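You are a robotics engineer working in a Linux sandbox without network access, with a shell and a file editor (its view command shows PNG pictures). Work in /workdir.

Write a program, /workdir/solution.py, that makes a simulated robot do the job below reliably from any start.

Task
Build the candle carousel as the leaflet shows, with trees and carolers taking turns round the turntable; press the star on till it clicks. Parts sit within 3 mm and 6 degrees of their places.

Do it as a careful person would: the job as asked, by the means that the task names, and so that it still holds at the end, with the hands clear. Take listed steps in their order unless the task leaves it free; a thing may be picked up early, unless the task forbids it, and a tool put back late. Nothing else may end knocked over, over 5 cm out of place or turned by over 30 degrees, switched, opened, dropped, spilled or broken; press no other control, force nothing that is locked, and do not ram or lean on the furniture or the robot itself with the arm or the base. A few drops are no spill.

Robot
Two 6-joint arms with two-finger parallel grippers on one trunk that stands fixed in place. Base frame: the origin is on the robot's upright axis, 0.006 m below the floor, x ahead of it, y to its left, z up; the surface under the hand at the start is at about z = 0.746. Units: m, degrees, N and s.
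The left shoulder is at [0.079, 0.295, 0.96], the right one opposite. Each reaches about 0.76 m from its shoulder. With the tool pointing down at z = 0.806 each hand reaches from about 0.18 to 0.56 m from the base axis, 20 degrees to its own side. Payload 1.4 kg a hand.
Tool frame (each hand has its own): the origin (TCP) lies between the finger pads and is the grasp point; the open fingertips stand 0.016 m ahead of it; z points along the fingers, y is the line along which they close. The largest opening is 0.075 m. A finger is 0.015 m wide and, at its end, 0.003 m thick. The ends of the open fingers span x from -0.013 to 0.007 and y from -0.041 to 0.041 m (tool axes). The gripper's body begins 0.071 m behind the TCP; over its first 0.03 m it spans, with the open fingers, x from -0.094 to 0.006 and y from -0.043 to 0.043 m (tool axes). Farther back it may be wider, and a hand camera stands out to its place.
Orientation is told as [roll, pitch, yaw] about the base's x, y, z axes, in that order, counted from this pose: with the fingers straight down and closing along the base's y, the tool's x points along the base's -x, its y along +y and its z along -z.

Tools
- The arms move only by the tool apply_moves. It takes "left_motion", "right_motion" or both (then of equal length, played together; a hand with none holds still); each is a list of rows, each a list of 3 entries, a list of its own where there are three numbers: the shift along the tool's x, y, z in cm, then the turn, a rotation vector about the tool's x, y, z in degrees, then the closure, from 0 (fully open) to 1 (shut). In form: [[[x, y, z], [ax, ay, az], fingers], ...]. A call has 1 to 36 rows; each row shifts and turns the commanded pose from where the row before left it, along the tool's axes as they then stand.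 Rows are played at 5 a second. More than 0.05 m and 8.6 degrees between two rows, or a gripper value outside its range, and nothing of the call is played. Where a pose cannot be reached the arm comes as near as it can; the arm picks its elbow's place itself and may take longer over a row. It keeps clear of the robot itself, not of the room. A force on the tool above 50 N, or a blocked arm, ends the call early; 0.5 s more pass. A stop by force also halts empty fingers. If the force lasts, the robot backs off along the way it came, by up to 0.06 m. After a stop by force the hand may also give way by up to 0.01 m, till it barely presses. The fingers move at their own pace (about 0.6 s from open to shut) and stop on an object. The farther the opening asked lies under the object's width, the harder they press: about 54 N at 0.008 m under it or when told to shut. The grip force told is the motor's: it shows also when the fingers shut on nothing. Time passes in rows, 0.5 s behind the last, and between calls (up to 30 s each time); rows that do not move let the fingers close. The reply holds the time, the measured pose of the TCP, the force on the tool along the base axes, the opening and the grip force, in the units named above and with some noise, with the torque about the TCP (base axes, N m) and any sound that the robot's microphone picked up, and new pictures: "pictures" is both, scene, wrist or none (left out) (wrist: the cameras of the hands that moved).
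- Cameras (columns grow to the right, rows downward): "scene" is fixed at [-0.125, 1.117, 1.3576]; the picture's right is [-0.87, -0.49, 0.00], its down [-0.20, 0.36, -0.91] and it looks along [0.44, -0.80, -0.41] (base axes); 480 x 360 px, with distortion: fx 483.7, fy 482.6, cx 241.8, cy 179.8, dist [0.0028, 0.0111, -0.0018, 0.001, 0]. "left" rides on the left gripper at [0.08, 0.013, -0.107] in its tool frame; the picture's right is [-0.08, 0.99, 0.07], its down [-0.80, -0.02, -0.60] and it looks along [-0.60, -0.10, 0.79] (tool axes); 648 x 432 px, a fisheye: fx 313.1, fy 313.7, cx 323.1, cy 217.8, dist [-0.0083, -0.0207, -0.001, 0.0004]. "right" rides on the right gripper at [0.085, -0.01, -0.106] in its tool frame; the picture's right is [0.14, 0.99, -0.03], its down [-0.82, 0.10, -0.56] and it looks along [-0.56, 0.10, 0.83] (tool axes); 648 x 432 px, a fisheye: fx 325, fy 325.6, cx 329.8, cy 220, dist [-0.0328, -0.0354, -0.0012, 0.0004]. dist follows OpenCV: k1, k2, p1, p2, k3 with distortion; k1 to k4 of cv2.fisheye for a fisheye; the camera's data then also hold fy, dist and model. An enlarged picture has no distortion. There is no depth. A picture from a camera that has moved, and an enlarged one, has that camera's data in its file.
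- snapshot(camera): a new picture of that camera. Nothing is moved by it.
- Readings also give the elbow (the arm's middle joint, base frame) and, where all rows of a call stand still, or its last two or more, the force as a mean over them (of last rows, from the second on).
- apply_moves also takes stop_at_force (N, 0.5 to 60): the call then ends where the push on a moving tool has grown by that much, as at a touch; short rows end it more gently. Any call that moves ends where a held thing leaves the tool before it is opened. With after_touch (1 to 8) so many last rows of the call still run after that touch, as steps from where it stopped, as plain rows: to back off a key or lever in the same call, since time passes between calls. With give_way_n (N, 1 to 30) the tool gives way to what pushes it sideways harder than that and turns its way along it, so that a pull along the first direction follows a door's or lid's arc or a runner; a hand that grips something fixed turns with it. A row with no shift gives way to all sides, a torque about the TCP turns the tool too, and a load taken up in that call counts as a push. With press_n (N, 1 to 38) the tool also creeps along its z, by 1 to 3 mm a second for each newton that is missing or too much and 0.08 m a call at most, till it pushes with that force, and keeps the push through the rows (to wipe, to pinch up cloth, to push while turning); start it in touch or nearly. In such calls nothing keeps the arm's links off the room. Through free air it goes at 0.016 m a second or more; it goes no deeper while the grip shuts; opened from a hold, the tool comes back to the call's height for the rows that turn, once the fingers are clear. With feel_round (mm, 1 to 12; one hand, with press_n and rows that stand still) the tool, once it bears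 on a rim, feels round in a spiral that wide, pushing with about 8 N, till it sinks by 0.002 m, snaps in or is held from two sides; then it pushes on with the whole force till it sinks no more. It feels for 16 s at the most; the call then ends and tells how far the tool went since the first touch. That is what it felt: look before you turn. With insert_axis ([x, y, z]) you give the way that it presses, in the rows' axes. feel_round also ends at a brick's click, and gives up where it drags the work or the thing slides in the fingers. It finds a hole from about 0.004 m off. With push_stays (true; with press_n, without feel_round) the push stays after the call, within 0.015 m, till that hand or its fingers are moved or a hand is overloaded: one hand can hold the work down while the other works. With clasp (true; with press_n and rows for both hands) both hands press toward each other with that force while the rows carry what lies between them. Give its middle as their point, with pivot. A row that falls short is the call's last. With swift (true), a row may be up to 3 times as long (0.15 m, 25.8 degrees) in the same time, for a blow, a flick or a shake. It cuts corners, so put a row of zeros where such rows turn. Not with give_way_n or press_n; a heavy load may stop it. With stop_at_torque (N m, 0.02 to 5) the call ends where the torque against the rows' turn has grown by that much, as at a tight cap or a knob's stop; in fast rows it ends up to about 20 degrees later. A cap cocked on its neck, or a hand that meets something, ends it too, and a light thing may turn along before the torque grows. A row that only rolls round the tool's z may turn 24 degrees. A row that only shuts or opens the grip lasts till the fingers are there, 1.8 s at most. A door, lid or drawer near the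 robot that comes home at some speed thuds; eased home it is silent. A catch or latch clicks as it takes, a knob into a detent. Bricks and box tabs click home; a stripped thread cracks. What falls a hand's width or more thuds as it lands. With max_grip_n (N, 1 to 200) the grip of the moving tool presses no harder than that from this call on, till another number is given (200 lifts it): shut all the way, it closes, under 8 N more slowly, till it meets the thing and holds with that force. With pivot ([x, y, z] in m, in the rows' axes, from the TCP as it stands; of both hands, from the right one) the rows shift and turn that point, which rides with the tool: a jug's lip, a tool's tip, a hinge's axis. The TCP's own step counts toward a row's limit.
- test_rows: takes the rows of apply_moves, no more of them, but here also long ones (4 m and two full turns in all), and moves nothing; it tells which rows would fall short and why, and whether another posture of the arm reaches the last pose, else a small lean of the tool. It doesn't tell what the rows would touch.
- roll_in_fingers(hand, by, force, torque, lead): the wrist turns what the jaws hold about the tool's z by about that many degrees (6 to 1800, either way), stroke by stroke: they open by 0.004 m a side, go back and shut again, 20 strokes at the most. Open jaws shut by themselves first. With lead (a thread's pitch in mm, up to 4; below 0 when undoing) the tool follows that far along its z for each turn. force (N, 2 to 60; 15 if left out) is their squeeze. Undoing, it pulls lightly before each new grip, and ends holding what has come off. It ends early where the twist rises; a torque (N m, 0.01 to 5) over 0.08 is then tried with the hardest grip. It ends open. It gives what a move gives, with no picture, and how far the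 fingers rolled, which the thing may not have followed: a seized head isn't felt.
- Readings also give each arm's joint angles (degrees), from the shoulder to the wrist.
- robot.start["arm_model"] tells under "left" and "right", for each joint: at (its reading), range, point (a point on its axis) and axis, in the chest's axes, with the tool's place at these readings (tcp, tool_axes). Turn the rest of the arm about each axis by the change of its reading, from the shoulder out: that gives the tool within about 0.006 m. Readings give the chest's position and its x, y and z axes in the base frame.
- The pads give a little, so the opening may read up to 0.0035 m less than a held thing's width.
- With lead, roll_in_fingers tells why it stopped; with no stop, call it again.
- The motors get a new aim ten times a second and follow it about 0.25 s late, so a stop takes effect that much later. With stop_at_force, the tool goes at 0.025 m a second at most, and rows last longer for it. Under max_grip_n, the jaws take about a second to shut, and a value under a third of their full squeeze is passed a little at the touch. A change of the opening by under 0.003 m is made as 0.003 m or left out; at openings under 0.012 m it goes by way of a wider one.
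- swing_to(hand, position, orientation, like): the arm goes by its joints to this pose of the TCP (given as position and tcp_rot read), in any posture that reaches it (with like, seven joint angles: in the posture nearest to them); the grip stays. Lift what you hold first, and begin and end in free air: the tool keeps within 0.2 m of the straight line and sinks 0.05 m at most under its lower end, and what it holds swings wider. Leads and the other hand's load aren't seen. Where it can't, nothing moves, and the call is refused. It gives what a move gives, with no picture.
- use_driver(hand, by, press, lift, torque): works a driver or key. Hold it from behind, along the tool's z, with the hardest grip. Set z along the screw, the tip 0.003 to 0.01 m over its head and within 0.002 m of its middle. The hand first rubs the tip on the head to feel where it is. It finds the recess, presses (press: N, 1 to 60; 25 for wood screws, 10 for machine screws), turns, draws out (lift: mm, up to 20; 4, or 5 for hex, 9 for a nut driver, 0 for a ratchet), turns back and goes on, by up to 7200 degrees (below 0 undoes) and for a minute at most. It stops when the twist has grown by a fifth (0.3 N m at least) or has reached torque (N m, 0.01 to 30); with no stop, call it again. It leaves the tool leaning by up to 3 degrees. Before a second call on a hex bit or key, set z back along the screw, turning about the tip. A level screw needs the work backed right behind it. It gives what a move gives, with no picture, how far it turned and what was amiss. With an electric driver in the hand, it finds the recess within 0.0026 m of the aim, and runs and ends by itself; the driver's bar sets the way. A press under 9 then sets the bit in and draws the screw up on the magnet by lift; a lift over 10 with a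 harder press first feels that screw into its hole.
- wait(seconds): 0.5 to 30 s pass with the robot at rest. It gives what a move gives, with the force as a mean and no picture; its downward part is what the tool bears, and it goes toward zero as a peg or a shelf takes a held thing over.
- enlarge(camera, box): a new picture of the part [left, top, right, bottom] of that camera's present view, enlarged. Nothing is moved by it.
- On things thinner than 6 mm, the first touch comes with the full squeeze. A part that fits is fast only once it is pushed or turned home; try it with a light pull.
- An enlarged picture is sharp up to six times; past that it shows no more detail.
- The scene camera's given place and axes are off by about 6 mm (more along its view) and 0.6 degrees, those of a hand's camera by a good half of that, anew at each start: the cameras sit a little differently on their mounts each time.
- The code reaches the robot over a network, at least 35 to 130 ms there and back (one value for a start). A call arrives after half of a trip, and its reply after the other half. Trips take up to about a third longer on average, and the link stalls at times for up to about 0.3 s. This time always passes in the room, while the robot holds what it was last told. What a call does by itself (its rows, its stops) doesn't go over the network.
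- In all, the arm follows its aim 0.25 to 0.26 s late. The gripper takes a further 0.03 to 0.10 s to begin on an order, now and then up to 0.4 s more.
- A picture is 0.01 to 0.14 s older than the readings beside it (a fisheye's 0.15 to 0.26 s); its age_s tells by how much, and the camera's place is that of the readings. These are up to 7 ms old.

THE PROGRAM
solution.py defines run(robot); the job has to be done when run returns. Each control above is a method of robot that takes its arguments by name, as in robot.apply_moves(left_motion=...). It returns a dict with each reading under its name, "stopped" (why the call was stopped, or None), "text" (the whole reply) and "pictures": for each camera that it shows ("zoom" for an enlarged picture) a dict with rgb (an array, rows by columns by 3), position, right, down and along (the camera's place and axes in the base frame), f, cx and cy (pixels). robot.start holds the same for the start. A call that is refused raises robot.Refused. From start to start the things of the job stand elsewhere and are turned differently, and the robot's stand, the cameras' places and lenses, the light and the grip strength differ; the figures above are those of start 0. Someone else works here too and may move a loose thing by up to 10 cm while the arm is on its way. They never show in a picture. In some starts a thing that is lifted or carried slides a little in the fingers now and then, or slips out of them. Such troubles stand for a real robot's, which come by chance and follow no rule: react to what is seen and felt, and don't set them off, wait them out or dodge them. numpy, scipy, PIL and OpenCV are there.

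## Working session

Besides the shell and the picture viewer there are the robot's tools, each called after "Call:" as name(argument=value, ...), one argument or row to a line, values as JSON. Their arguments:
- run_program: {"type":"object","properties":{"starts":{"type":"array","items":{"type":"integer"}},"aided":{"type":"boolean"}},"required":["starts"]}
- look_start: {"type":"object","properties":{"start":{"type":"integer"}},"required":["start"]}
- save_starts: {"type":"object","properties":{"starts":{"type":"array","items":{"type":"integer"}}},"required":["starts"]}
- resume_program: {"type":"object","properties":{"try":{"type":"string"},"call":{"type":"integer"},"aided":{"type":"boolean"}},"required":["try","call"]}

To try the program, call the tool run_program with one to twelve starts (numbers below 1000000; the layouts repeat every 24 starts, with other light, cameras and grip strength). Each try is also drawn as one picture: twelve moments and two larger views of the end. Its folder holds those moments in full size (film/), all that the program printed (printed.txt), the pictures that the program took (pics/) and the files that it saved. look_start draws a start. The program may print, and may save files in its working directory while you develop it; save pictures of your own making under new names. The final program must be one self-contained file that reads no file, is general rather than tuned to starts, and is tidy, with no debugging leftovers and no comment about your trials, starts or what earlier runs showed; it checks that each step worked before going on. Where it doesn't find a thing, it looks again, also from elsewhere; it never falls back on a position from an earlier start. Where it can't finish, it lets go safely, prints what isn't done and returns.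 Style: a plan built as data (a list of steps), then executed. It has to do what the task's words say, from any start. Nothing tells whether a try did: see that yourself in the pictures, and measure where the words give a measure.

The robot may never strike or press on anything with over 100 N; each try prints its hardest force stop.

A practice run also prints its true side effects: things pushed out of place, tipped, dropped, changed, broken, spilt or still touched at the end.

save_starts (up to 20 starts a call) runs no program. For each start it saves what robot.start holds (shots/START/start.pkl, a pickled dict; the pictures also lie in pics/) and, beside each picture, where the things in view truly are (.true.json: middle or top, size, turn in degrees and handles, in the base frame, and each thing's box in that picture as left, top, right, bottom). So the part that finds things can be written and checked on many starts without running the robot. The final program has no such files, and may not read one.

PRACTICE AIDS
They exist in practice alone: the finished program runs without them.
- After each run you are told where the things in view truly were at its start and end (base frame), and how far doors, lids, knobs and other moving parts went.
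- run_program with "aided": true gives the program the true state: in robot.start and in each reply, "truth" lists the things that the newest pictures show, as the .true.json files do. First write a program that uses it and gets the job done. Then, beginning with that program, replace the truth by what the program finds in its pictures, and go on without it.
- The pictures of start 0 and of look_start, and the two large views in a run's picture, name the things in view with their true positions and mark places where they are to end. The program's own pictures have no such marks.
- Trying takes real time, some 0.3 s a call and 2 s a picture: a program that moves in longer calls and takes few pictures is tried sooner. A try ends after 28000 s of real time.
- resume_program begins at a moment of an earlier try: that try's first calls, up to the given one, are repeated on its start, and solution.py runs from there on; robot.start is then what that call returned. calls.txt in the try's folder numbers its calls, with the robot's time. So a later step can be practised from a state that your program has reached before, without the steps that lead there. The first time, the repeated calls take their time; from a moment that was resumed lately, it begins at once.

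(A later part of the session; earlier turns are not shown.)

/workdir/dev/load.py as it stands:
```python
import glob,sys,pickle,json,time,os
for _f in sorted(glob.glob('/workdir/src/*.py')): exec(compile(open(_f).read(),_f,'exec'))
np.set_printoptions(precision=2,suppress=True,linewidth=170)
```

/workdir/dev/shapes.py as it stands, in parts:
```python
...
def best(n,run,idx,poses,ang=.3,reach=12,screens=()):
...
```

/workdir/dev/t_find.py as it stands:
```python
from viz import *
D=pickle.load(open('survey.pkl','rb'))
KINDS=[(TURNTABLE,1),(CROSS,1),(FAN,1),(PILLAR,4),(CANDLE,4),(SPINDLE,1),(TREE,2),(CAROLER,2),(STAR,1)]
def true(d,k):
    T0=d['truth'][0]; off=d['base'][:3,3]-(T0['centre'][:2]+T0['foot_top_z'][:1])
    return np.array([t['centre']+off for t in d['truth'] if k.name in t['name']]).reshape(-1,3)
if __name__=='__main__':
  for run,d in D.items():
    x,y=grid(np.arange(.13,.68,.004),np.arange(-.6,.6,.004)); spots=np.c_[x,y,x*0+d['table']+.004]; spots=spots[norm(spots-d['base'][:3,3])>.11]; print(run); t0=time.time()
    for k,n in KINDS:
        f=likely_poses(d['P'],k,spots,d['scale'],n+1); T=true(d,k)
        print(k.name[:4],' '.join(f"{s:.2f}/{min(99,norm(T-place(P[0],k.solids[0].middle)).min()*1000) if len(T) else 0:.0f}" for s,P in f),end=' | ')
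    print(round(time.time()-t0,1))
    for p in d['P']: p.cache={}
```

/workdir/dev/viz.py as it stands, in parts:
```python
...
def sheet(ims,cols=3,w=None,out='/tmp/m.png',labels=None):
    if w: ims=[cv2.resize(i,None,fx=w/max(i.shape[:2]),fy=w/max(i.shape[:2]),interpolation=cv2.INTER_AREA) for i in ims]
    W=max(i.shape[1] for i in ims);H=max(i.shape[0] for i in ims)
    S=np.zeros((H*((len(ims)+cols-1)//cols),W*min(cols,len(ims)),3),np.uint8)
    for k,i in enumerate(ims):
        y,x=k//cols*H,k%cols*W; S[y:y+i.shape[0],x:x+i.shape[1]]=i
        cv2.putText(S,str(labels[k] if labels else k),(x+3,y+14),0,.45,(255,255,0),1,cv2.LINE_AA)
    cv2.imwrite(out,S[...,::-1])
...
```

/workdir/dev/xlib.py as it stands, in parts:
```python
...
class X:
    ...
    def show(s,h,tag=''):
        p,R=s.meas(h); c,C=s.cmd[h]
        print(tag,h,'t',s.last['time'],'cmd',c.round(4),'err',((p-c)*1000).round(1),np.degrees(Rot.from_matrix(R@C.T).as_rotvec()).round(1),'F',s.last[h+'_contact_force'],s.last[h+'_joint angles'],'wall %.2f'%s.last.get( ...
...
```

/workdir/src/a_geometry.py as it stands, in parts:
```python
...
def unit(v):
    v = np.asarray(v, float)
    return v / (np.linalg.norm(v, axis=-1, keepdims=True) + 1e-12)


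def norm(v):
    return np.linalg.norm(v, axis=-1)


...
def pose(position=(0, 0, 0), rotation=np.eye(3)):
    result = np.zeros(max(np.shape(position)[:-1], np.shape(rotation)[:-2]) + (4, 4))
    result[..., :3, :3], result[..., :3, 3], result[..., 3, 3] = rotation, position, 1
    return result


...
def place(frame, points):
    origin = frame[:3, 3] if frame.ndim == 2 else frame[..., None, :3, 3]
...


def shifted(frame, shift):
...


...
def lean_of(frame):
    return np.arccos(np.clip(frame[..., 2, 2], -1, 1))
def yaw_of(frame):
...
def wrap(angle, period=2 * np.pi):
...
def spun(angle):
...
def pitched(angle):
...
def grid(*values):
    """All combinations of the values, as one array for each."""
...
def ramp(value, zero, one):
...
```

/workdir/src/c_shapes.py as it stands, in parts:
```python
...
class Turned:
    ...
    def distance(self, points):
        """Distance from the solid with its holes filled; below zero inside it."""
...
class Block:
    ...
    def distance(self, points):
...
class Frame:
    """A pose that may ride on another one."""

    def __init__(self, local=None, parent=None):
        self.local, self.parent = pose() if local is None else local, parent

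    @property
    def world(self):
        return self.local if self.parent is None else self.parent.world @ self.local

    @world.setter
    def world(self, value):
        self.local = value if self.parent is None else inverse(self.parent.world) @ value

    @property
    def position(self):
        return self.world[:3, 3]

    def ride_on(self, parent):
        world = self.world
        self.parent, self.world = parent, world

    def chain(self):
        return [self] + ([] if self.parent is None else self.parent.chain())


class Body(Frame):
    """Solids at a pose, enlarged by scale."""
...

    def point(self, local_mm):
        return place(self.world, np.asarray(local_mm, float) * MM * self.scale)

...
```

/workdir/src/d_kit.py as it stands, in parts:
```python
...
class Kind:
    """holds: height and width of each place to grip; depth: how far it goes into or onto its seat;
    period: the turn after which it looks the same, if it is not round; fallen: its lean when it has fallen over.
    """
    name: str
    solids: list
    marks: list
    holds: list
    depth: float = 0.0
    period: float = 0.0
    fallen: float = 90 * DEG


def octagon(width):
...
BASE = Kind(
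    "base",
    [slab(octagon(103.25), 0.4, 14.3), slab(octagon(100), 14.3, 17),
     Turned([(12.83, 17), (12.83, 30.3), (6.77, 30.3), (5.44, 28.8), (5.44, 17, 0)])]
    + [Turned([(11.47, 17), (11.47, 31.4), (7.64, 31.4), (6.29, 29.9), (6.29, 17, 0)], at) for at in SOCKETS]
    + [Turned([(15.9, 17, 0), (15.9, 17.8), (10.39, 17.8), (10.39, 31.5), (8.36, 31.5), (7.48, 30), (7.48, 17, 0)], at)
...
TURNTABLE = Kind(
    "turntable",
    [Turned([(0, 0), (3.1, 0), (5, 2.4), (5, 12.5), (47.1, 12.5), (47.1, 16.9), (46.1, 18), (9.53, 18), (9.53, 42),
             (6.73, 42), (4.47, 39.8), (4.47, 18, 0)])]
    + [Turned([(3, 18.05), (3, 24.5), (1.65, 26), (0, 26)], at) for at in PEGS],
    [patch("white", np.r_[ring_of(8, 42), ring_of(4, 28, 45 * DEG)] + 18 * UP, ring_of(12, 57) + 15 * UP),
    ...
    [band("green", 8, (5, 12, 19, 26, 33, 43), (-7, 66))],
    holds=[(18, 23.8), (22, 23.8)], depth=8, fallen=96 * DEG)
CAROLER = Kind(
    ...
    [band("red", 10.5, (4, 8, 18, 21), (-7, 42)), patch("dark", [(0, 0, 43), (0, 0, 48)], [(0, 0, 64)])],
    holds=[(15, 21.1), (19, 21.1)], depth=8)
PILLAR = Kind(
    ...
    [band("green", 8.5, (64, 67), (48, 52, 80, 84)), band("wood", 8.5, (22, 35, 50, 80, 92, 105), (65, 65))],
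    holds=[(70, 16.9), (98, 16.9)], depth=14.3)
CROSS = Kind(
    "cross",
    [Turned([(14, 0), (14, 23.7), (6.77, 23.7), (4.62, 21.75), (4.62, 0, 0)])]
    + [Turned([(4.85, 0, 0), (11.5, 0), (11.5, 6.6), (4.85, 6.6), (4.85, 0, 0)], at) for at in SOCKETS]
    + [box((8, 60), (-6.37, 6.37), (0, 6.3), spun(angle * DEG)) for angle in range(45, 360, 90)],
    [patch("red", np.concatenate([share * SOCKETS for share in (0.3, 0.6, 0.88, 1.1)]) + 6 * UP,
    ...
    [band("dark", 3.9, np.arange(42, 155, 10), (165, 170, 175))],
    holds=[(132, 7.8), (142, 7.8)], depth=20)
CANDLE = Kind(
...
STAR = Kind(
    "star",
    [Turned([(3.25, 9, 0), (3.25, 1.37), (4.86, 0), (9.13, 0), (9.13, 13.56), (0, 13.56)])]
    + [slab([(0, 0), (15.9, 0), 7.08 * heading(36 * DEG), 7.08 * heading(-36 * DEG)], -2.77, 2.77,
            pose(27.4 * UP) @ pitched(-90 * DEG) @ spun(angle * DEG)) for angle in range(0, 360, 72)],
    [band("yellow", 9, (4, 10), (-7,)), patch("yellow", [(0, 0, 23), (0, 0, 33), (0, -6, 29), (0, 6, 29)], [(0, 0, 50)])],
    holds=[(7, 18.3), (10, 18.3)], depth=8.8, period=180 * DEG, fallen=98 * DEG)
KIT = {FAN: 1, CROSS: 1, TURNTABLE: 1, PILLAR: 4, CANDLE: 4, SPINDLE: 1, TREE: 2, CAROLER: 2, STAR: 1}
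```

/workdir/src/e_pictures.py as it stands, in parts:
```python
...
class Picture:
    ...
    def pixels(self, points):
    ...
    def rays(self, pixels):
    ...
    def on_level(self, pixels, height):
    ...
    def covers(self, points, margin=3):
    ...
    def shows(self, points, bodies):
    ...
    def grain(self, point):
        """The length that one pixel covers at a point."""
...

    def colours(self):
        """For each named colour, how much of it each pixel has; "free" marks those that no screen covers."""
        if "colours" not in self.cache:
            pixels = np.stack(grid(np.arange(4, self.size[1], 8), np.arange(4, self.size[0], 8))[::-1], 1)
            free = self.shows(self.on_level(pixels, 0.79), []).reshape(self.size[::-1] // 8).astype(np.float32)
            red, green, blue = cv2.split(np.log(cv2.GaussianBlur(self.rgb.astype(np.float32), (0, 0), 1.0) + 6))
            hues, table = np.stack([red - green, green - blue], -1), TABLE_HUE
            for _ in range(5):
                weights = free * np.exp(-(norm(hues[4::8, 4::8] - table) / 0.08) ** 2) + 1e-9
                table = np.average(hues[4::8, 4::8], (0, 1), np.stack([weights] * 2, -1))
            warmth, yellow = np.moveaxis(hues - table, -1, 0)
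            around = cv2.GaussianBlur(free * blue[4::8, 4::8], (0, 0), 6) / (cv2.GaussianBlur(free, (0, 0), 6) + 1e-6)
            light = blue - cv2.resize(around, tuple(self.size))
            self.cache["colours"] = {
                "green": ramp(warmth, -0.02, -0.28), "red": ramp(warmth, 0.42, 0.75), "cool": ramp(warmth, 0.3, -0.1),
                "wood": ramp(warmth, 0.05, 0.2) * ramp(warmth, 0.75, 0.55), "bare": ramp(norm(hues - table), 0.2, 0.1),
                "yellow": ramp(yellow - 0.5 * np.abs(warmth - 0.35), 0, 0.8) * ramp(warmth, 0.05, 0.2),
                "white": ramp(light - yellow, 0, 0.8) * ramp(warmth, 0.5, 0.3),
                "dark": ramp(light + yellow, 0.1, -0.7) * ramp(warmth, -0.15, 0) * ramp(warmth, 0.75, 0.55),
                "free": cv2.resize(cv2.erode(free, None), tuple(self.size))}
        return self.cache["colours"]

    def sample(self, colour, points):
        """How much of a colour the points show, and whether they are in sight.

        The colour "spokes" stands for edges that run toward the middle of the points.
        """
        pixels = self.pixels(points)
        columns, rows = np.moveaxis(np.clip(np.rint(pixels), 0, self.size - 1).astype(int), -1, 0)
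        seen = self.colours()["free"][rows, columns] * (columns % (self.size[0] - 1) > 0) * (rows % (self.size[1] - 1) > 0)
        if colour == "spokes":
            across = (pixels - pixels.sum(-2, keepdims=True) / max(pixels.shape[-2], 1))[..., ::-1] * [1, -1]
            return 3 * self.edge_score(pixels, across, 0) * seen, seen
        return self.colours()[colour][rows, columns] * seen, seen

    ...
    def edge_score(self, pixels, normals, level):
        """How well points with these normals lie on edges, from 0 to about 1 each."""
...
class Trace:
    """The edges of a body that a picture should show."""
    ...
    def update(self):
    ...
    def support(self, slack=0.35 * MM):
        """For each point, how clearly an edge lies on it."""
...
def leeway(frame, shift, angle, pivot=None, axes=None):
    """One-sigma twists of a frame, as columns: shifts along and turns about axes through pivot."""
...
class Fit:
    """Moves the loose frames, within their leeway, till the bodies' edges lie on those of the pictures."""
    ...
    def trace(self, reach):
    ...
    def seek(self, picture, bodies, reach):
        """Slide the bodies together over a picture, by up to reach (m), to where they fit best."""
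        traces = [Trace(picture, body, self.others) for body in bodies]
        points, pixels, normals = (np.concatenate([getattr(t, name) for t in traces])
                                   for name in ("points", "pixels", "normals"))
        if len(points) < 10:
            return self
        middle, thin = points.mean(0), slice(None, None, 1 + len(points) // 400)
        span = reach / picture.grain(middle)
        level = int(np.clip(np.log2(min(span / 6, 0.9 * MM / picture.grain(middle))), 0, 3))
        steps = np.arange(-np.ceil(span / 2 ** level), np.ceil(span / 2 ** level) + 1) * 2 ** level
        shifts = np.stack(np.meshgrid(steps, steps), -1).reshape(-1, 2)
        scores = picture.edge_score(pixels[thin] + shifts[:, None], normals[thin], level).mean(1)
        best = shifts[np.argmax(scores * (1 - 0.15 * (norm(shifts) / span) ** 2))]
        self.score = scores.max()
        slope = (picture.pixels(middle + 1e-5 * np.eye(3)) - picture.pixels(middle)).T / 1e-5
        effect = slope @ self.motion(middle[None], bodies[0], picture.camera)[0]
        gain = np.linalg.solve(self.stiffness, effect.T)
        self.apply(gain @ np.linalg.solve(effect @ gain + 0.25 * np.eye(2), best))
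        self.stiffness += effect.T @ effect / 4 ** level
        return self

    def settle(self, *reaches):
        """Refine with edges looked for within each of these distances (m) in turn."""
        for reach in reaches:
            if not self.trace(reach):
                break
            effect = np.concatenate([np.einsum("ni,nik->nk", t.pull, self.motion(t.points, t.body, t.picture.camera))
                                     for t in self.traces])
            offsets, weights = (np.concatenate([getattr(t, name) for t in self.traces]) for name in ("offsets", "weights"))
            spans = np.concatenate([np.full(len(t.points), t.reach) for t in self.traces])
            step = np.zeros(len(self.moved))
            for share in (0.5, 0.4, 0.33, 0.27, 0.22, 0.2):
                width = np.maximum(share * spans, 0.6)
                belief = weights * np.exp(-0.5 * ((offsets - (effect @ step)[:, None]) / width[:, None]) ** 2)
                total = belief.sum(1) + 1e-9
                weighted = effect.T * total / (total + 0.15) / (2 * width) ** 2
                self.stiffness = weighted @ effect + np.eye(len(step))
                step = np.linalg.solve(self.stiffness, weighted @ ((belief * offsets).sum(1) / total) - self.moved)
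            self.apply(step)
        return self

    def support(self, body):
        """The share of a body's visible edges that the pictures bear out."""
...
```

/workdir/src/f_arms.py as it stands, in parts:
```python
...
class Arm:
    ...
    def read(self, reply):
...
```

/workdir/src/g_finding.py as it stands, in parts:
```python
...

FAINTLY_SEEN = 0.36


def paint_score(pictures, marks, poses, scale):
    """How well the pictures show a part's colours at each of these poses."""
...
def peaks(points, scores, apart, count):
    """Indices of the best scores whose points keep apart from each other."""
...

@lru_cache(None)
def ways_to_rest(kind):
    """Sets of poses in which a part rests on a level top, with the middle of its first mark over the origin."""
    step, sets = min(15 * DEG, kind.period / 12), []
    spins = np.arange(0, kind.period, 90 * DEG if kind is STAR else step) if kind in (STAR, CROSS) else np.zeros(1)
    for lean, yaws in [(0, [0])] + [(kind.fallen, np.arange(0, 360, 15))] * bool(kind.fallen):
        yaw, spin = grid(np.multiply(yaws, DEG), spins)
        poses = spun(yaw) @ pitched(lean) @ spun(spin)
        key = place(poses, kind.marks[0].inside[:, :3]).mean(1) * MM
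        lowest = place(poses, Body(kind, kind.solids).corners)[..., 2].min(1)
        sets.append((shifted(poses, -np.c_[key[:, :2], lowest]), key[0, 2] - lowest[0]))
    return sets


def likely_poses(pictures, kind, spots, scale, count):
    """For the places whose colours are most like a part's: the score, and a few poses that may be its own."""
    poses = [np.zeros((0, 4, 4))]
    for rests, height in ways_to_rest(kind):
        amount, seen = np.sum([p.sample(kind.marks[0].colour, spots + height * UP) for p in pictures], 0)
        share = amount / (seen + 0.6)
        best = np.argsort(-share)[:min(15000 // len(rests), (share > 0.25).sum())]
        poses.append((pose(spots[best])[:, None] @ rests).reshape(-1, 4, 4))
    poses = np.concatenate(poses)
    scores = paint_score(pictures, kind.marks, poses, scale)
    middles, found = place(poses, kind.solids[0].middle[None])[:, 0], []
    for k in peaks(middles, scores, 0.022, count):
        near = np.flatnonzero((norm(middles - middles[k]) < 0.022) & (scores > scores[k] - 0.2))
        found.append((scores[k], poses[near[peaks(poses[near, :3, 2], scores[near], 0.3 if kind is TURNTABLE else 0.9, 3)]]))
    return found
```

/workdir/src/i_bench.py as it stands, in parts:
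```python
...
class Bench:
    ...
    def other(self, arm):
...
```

View /tmp/m.png

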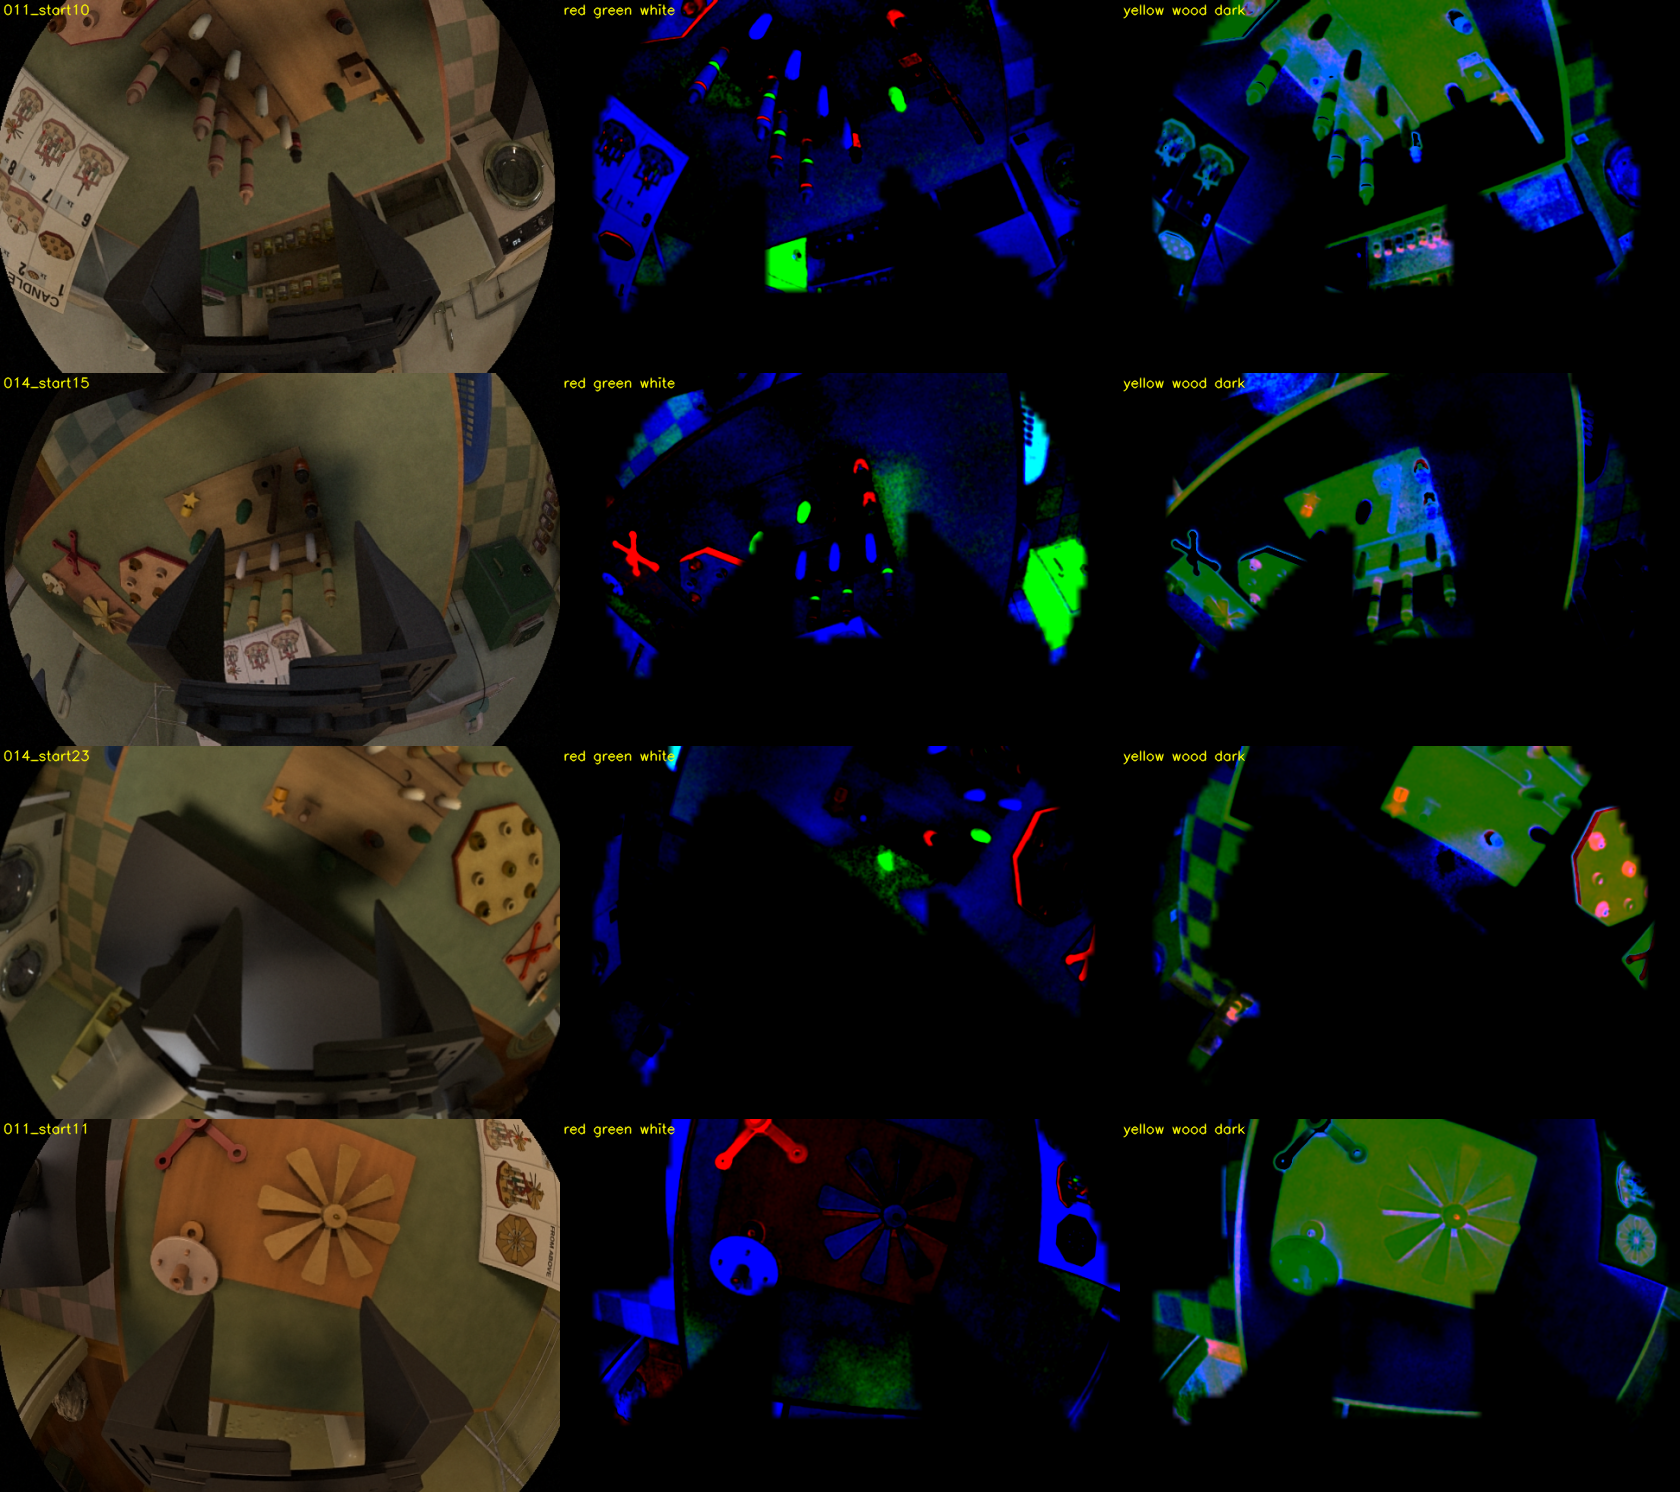

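```bash
cd /workdir && python - <<'E'
s=open('src/e_pictures.py').read()
s=s.replace('''free = self.shows(self.on_level(pixels, 0.79), []).reshape(self.size[::-1] // 8).astype(np.float32)''','''free = self.shows(self.camera.position + 0.45 * self.rays(pixels), [])
            free = free.reshape(self.size[::-1] // 8).astype(np.float32)''').replace(' "cool": ramp(warmth, 0.3, -0.1),','').replace('ramp(warmth, -0.02, -0.28)','ramp(warmth, -0.04, -0.28)')
open('src/e_pictures.py','w').write(s)
s=open('src/g_finding.py').read()
s+='''

def share_in_sight(picture, body, others=()):
    corners = place(body.world, body.corners[::1 + len(body.corners) // 40] * body.scale)
    return picture.shows(corners, [other for other in others if other is not body]).mean()


def examine(pictures, body, others=(), reach=7 * MM):
    """Fit a resting part to pictures whose cameras may each be a little off; gives how well they bear it out."""
    pictures = [p for p in pictures if p.grain(body.position) < 1.9 * MM and share_in_sight(p, body, others) > 0.3]
    upright = lean_of(body.world) < 8 * DEG and body.kind is not TURNTABLE
    angles = np.array([1, 1, 10 * bool(body.kind.period)] if upright else [5, 5, 10]) * DEG
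    loose = {picture.camera: leeway(picture.camera, 2.5 * MM, 0) for picture in pictures}
    mounts = [picture.camera.local for picture in pictures]
    fit = Fit(pictures, [body], {body: leeway(body, (8 * MM, 8 * MM, 3 * MM), angles, body.middle), **loose}, others)
    for picture in pictures:
        fit.seek(picture, [body], reach)
    fit.settle(4 * MM, 3 * MM)
    if body.kind.period:
        fit.try_spins(body)
    fit.settle(3 * MM, 2 * MM, 1.5 * MM)
    colour = paint_score(pictures, body.kind.marks, body.world[None], body.scale)[0]
    edges = [t.picture.edge_score(t.pixels, t.normals, 0).mean() for t in fit.traces]
    result = colour, fit.support(body), np.sum(edges) / (len(edges) + 0.2), len(pictures)
    for picture, picture.camera.local in zip(pictures, mounts):
        pass
    return result
'''
open('src/g_finding.py','w').write(s)
s=open('src/e_pictures.py').read()
s=s.replace('''    def settle(self, *reaches):''','''    def try_spins(self, body):
        """Turn a body about its own axis to where it fits best."""
        trials = []
        for body.world in body.world @ spun(np.arange(18) / 18 * body.kind.period):
            traces = [Trace(picture, body) for picture in self.pictures]
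            scores = [t.picture.edge_score(t.pixels, t.normals, t.picture.level_for(MM, body.position)) for t in traces]
            trials.append((np.concatenate(scores + [np.zeros(5)]).mean(), body.world))
        body.world = max(trials, key=lambda trial: trial[0])[1]

    def settle(self, *reaches):''').replace('''    def colours(self):''','''    def level_for(self, length, point):
        """The coarsest level of the pyramid whose pixels cover no more than a length."""
        return int(np.clip(np.log2(length / self.grain(point)), 0, 3))

    def colours(self):''').replace('''        level = int(np.clip(np.log2(min(span / 6, 0.9 * MM / picture.grain(middle))), 0, 3))
''','''        level = picture.level_for(min(reach / 6, 0.9 * MM), middle)
''')
open('src/e_pictures.py','w').write(s)
s=open('src/c_shapes.py').read()
s=s.replace('''    def point(self, local_mm):''','''    @property
    def middle(self):
        return place(self.world, (self.corners.max(0) + self.corners.min(0)) / 2 * self.scale)

    def point(self, local_mm):''')
open('src/c_shapes.py','w').write(s)
E
cd dev && cat > t_find2.py <<'E'
from t_find import *
R={}
for run,d in list(D.items())[int(sys.argv[1])::2]:
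    F=pose(d['base'][:3,3])@spun(wrap(yaw_of(d['base']),np.pi/2))
    x,y=grid(np.arange(-.29,.12,.004),np.arange(-.54,.54,.004)); spots=place(F,np.c_[x,y,x*0+.004]); spots=spots[norm(spots-d['base'][:3,3])>.11]; t0=time.time(); R[run]=[]
    for k,n in KIT.items():
        for j,(s,Ps) in enumerate(likely_poses(d['P'],k,spots,d['scale'],2*n+2)):
            for W in Ps:
                b=Body(k,k.solids,d['scale'],W); r=examine(d['P'],b); T=true(d,k)
                R[run].append((k.name,j,s,r,b.world,norm(T-b.middle).min() if len(T) else -1))
    print(run,round(time.time()-t0,1),end='; ')
    for p in d['P']: p.cache={}
pickle.dump(R,open(f'/tmp/cand{sys.argv[1]}.pkl','wb'))
E
export OMP_NUM_THREADS=1 OPENBLAS_NUM_THREADS=1; python t_find2.py 0 & python t_find2.py 1; wait
cat > v6.py <<'E'
from viz import *
R={**pickle.load(open('/tmp/cand0.pkl','rb')),**pickle.load(open('/tmp/cand1.pkl','rb'))}
ims=[]
for k in KIT:
    im=np.zeros((380,380,3),np.uint8)
    for g in np.arange(0,1.1,.2): cv2.line(im,(int(40+g*320),0),(int(40+g*320),380),(60,60,60)); cv2.line(im,(0,int(370-g*400)),(380,int(370-g*400)),(60,60,60))
    for run,l in R.items():
        l=[c for c in l if c[0]==k.name]; l.sort(key=lambda c:-max(c[3][0],.01)*c[3][2]); taken=[]
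        for n,j,s,r,W,e in l:
            m=Body(k,k.solids,1,W).middle
            if any(norm(m-t)<.018 for t in taken): continue
            taken.append(m); ok=e<.014 if e>=0 else len(taken)==1
            cv2.circle(im,(int(40+320*r[0]),int(370-400*r[2])),3 if r[3]>1 else 1,(0,255,0) if ok else (255,60,60),-1)
    ims.append(im)
sheet(ims,cols=5,labels=[k.name for k in KIT])
E
python v6.py
```

```text
011_start1 11.8; 011_start3 12.0; 011_start5 11.3; 011_start8 13.0; 011_start10 13.7; 014_start12 11.4; 014_start14 10.5; 014_start16 13.7; 014_start18 12.7; 014_start20 13.0; 014_start22 11.4; 011_start0 14.2; 011_start2 11.1; 011_start4 12.6; 011_start6 13.2; 011_start9 12.2; 011_start11 12.4; 014_start13 12.2; 014_start15 13.3; 014_start17 11.1; 014_start19 12.2; 014_start21 11.2; 014_start23 11.5; 
```

View /tmp/m.png

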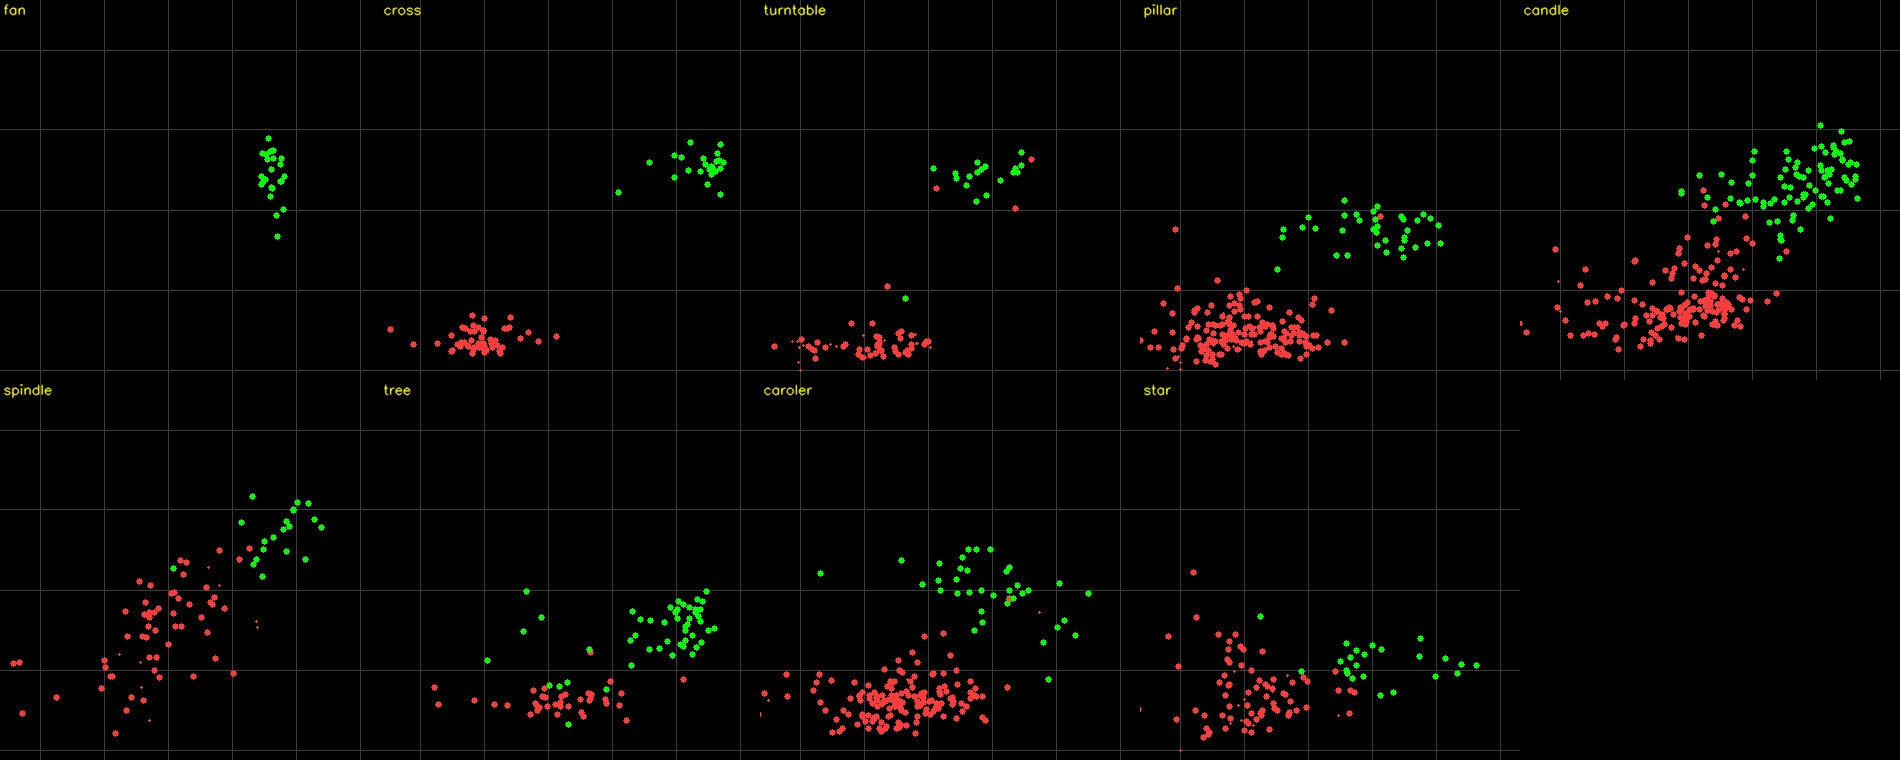

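```bash
cd /workdir && python - <<'E'
s=open('src/g_finding.py').read()
s=s[:s.index('@lru_cache(None)')]+'''@lru_cache(None)
def resting_poses(kind, lean):
    """The poses of a part that rests on a level top at this lean, with the middle of its first mark over the origin."""
    spins = np.arange(0, kind.period, 90 * DEG if kind is STAR else 7.5 * DEG) if kind in (STAR, CROSS) else [0]
    yaw, spin = grid(np.arange(0, 360 if lean else 1, 15) * DEG, spins)
    poses = spun(yaw) @ pitched(lean) @ spun(spin)
    key = place(poses, kind.marks[0].inside[:, :3]).mean(1) * MM
    lowest = place(poses, Body(kind, kind.solids).corners)[..., 2].min(1)
    return shifted(poses, -np.c_[key[:, :2], lowest]), key[0, 2] - lowest[0]


def likely_poses(pictures, kind, lean, spots, scale, count):
    """A few poses for each of the places whose colours are most like those of a part."""
    rests, height = resting_poses(kind, lean)
    front = kind.marks[0].inside[0, 3] * MM * np.cos(lean)
    amount, seen = np.sum([p.sample(kind.marks[0].colour, spots + height * scale * UP
                                    + front * unit((p.camera.position - spots) * [1, 1, 0])) for p in pictures], 0)
    share = amount / (seen + 0.6)
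    best = np.argsort(-share)[:min(15000 // len(rests), (share > 0.15).sum())]
    poses = (pose(spots[best])[:, None] @ rests).reshape(-1, 4, 4)
    scores = paint_score(pictures, kind.marks, poses, scale)
    middles, found = place(poses, kind.solids[0].middle[None])[:, 0], []
    for k in peaks(middles, np.where(scores > 0.15, scores, -np.inf), 0.025 if lean else 0.014, count):
        near = np.flatnonzero((norm(middles - middles[k]) < 0.025) & (scores > scores[k] - 0.2))
        apart = 0.3 if kind is TURNTABLE else 0.7
        found += list(poses[near[peaks(poses[near, :3, 2], scores[near], apart, 4)] if lean else [k]])
    return found


def share_in_sight(picture, body, others=()):
    corners = place(body.world, body.corners[::1 + len(body.corners) // 40] * body.scale)
    return picture.shows(corners, [other for other in others if other is not body]).mean()


class Sighting:
    """A resting part fitted to pictures whose cameras may each be a little off. Its merit is about 1 if it is real."""

    def __init__(self, pictures, body, others=()):
        pictures = [p for p in pictures if p.grain(body.position) < 1.9 * MM and share_in_sight(p, body, others) > 0.3]
        upright = lean_of(body.world) < 8 * DEG and body.kind is not TURNTABLE
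        angles = np.array([1, 1, 10 * bool(body.kind.period)] if upright else [5, 5, 10]) * DEG
        loose = {body: leeway(body, (8 * MM, 8 * MM, 3 * MM), angles, body.middle)}
        loose.update({picture.camera: leeway(picture.camera, 2.5 * MM, 0) for picture in pictures})
        mounts = [picture.camera.local for picture in pictures]
        fit = Fit(pictures, [body], loose, others)
        for picture in pictures:
            fit.seek(picture, [body], 7 * MM)
        fit.settle(4 * MM, 3 * MM).try_spins(body).settle(3 * MM, 2 * MM, 1.5 * MM)
        colour = paint_score(pictures, body.kind.marks, body.world[None], body.scale)[0]
        edges = [trace.picture.edge_score(trace.pixels, trace.normals, 0).mean() for trace in fit.traces]
        self.merit = np.sum(edges) / (len(edges) + 0.2) / body.kind.contrast * np.sqrt(ramp(colour, 0, 0.7))
        self.body, self.mounts = body, {picture: picture.camera.local for picture in pictures}
        for picture, mount in zip(pictures, mounts):
            picture.camera.local = mount

    def adopt(self, pictures):
        for picture in pictures:
            picture.camera.local = self.mounts.get(picture, picture.camera.local)
            picture.blank(self.body)
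        return self.body


def overlap(body, other):
    """Whether two bodies reach well into each other."""
    small, large = sorted((body, other), key=lambda each: np.ptp(each.corners, axis=0).max())
    core = small.middle + np.outer((-10 * MM, 0, 10 * MM), small.world[:3, 2])
    return large.distance(core, np.ones(3)).min() < 3 * MM


def find_parts(pictures, wanted, known, spots, scale):
    """Look for the wanted kinds of parts over these spots; gives a sighting for each one found."""
    wanted, known, found = list(wanted), list(known), []
    for picture, body in itertools.product(pictures, known):
        picture.blank(body)
    for fallen, least in (((0,), CLEARLY_SEEN), ((0, 1), CLEARLY_SEEN), ((0, 1), BARELY_SEEN)):
        for kind in dict.fromkeys(wanted):
            sightings = [Sighting(pictures, Body(kind, kind.solids, scale, guess), known)
                         for lean in np.unique(np.multiply(fallen, kind.fallen))
                         for guess in likely_poses(pictures, kind, lean, spots, scale, 2 * wanted.count(kind) + 1)]
            for sighting in sorted(sightings, key=lambda each: -each.merit):
                if sighting.merit > least and kind in wanted and not any(overlap(sighting.body, b) for b in known):
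                    wanted.remove(kind)
                    known.append(sighting.adopt(pictures))
                    found.append(sighting)
    return found
'''
s=s.replace('FAINTLY_SEEN = 0.36\n','FAINTLY_SEEN = 0.36\nCLEARLY_SEEN, BARELY_SEEN = 0.75, 0.45\n')
open('src/g_finding.py','w').write(s)
s=open('src/e_pictures.py').read()
s=s.replace('''        trials = []
        for body.world in body.world @ spun(np.arange(18) / 18 * body.kind.period):''','''        trials, count = [], 18 if body.kind.period else 1
        for body.world in body.world @ spun(np.arange(count) / count * body.kind.period):''').replace('''        body.world = max(trials, key=lambda trial: trial[0])[1]
''','''        body.world = max(trials, key=lambda trial: trial[0])[1]
        return self
''').replace('''    def sample(self''','''    def blank(self, body):
        """Leave the colours of a body that is known out of later searches."""
        for solid in body.solids:
            corners = place(body.world, solid.corners * body.scale)
            if self.covers(corners).any():
                hull = cv2.convexHull(np.rint(self.pixels(corners)).astype(np.int32))
                cv2.fillConvexPoly(self.colours()["free"], hull, 0)
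                cv2.polylines(self.colours()["free"], [hull], True, 0, 3)

    def sample(self''')
open('src/e_pictures.py','w').write(s)
s=open('src/d_kit.py').read()
s=s.replace('''fallen: its lean when it has fallen over.
''','''fallen: its lean when it has fallen over;
    contrast: how strongly its edges show.
''').replace('''    fallen: float = 90 * DEG
''','''    fallen: float = 90 * DEG
    contrast: float = 0.48
''').replace('depth=8, fallen=96 * DEG)','depth=8, fallen=96 * DEG, contrast=0.31)').replace('(19, 21.1)], depth=8)','(19, 21.1)], depth=8, contrast=0.35)').replace('depth=14.3)','depth=14.3, contrast=0.34)').replace('fallen=98 * DEG)','fallen=98 * DEG, contrast=0.22)').replace('depth=20)','depth=20, contrast=0.55)')
open('src/d_kit.py','w').write(s)
E
cd dev && cat > t_find2.py <<'E'
from t_find import *
R={}
for run,d in list(D.items())[int(sys.argv[1])::2]:
    F=pose(d['base'][:3,3])@spun(wrap(yaw_of(d['base']),np.pi/2))
    x,y=grid(np.arange(-.29,.12,.003),np.arange(-.54,.54,.003)); spots=place(F,np.c_[x,y,x*0+.004]); spots=spots[norm(spots-d['base'][:3,3])>.11]; t0=time.time()
    f=find_parts(d['P'],[k for k,n in KIT.items() for _ in range(n)],[Body(BASE,BASE.solids,d['scale'],d['base'])],spots,d['scale']); msg=''
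    for s in f:
        T=true(d,s.body.kind); e=norm(T-s.body.middle).min()/MM if len(T) else 0; l=lean_of(s.body.world)/DEG
        if e>13 or s.merit<.75 or l>10: msg+=f' {s.body.kind.name[:4]} m{s.merit:.2f} e{e:.0f} l{l:.0f};'
    print(run[9:],len(f),round(time.time()-t0),'s',msg)
    R[run]=[(s.body.kind.name,s.body.world,[(d['P'].index(p),m) for p,m in s.mounts.items()],s.merit) for s in f]
    for p in d['P']: p.cache={}
pickle.dump(R,open(f'/tmp/cand{sys.argv[1]}.pkl','wb'))
E
cat > par.sh <<'E'
export OMP_NUM_THREADS=1 OPENBLAS_NUM_THREADS=1; f=$1; shift; python $f 0 "$@" > /tmp/o0 2>&1 & python $f 1 "$@" > /tmp/o1 2>&1; wait; cat /tmp/o0 /tmp/o1 | sort -n -s -k1,1
E
sh par.sh t_find2.py
```

```text
0 16 13 s  star m1.09 e0 l95; cand m0.71 e7 l0;
1 16 17 s  star m0.83 e0 l94; cand m0.60 e3 l1; cand m0.55 e262 l88; spin m0.68 e168 l90;
2 16 16 s  star m1.07 e0 l102;
3 16 13 s  star m0.94 e0 l97; pill m0.67 e6 l0; caro m0.49 e6 l0;
4 16 19 s  tree m1.03 e6 l97; star m0.83 e0 l100; tree m0.71 e9 l0;
5 16 13 s  pill m0.74 e7 l0;
6 17 12 s  turn m0.91 e5 l23; star m0.86 e0 l100;
8 17 14 s  pill m0.59 e4 l0; pill m0.51 e7 l0; star m0.59 e0 l99;
9 16 11 s  turn m0.81 e15 l20; star m0.98 e0 l99;
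10 17 10 s  turn m1.12 e5 l20; star m1.13 e0 l102;
11 17 14 s  turn m0.82 e5 l24; star m0.63 e0 l96;
12 16 18 s  star m1.03 e0 l100; pill m0.68 e3 l1; pill m0.65 e2 l0; pill m0.53 e3 l0; pill m0.53 e1 l0; cand m0.53 e1 l0;
13 17 14 s  star m0.65 e0 l97;
14 17 10 s  star m0.98 e0 l99;
15 17 10 s  turn m1.08 e19 l1; caro m1.14 e16 l0; caro m1.09 e14 l0; star m1.10 e0 l97;
16 17 8 s  spin m0.87 e13 l0; tree m1.02 e15 l0;
17 17 23 s  spin m0.92 e14 l1; tree m1.10 e16 l1; caro m0.87 e14 l1; caro m0.93 e15 l0; turn m0.74 e19 l21; pill m0.69 e13 l1; pill m0.53 e11 l1; cand m0.63 e13 l0; tree m0.65 e8 l0; star m0.94 e0 l96;
18 17 21 s  caro m0.77 e13 l88; turn m0.59 e12 l19; tree m0.67 e8 l1; caro m0.73 e11 l0; star m0.92 e0 l97;
19 17 11 s  turn m0.79 e2 l22; star m1.07 e0 l102; pill m0.74 e3 l0; pill m0.65 e3 l0;
20 17 14 s  tree m0.90 e10 l97; caro m1.04 e10 l87; star m0.86 e0 l99; pill m0.74 e6 l1; cand m0.72 e5 l0;
21 17 9 s  star m1.41 e0 l101;
22 17 13 s  caro m0.88 e6 l89; star m0.61 e0 l95;
23 17 21 s  pill m1.07 e18 l1; cand m0.79 e14 l0; caro m0.98 e19 l1; star m0.81 e0 l98; turn m0.49 e15 l20; pill m0.69 e12 l1; pill m0.63 e10 l1; cand m0.71 e5 l0; spin m0.71 e13 l2;
```

```bash
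cd /workdir/dev && cat > v7.py <<'E'
from t_find import *
R={**pickle.load(open('/tmp/cand0.pkl','rb')),**pickle.load(open('/tmp/cand1.pkl','rb'))}
ims=[];L=[]
for a in sys.argv[1:]:
    run=[r for r in D if r.endswith('start'+a[:-1])][0]; d=D[run]
    for i,p in enumerate(d['P']):
        if p.hand[0]!=a[-1]: continue
        im=np.clip(p.rgb*1.7,0,255).astype(np.uint8)
        for n,W,ms,m in R[run]:
            if i not in dict(ms): continue
            k=[k for k in KIT if k.name==n][0]; p.camera.local=dict(ms)[i]
            for q in Trace(p,Body(k,k.solids,d['scale'],W),spacing=4).pixels: im[int(q[1]+.5),int(q[0]+.5)]=(0,255,255) if m>.75 else (255,0,255)
        ims.append(im); L.append(a)
sheet(ims,cols=3,labels=L)
E
python v7.py 0l 12l 23l 17r
```

```text
(no output)
```

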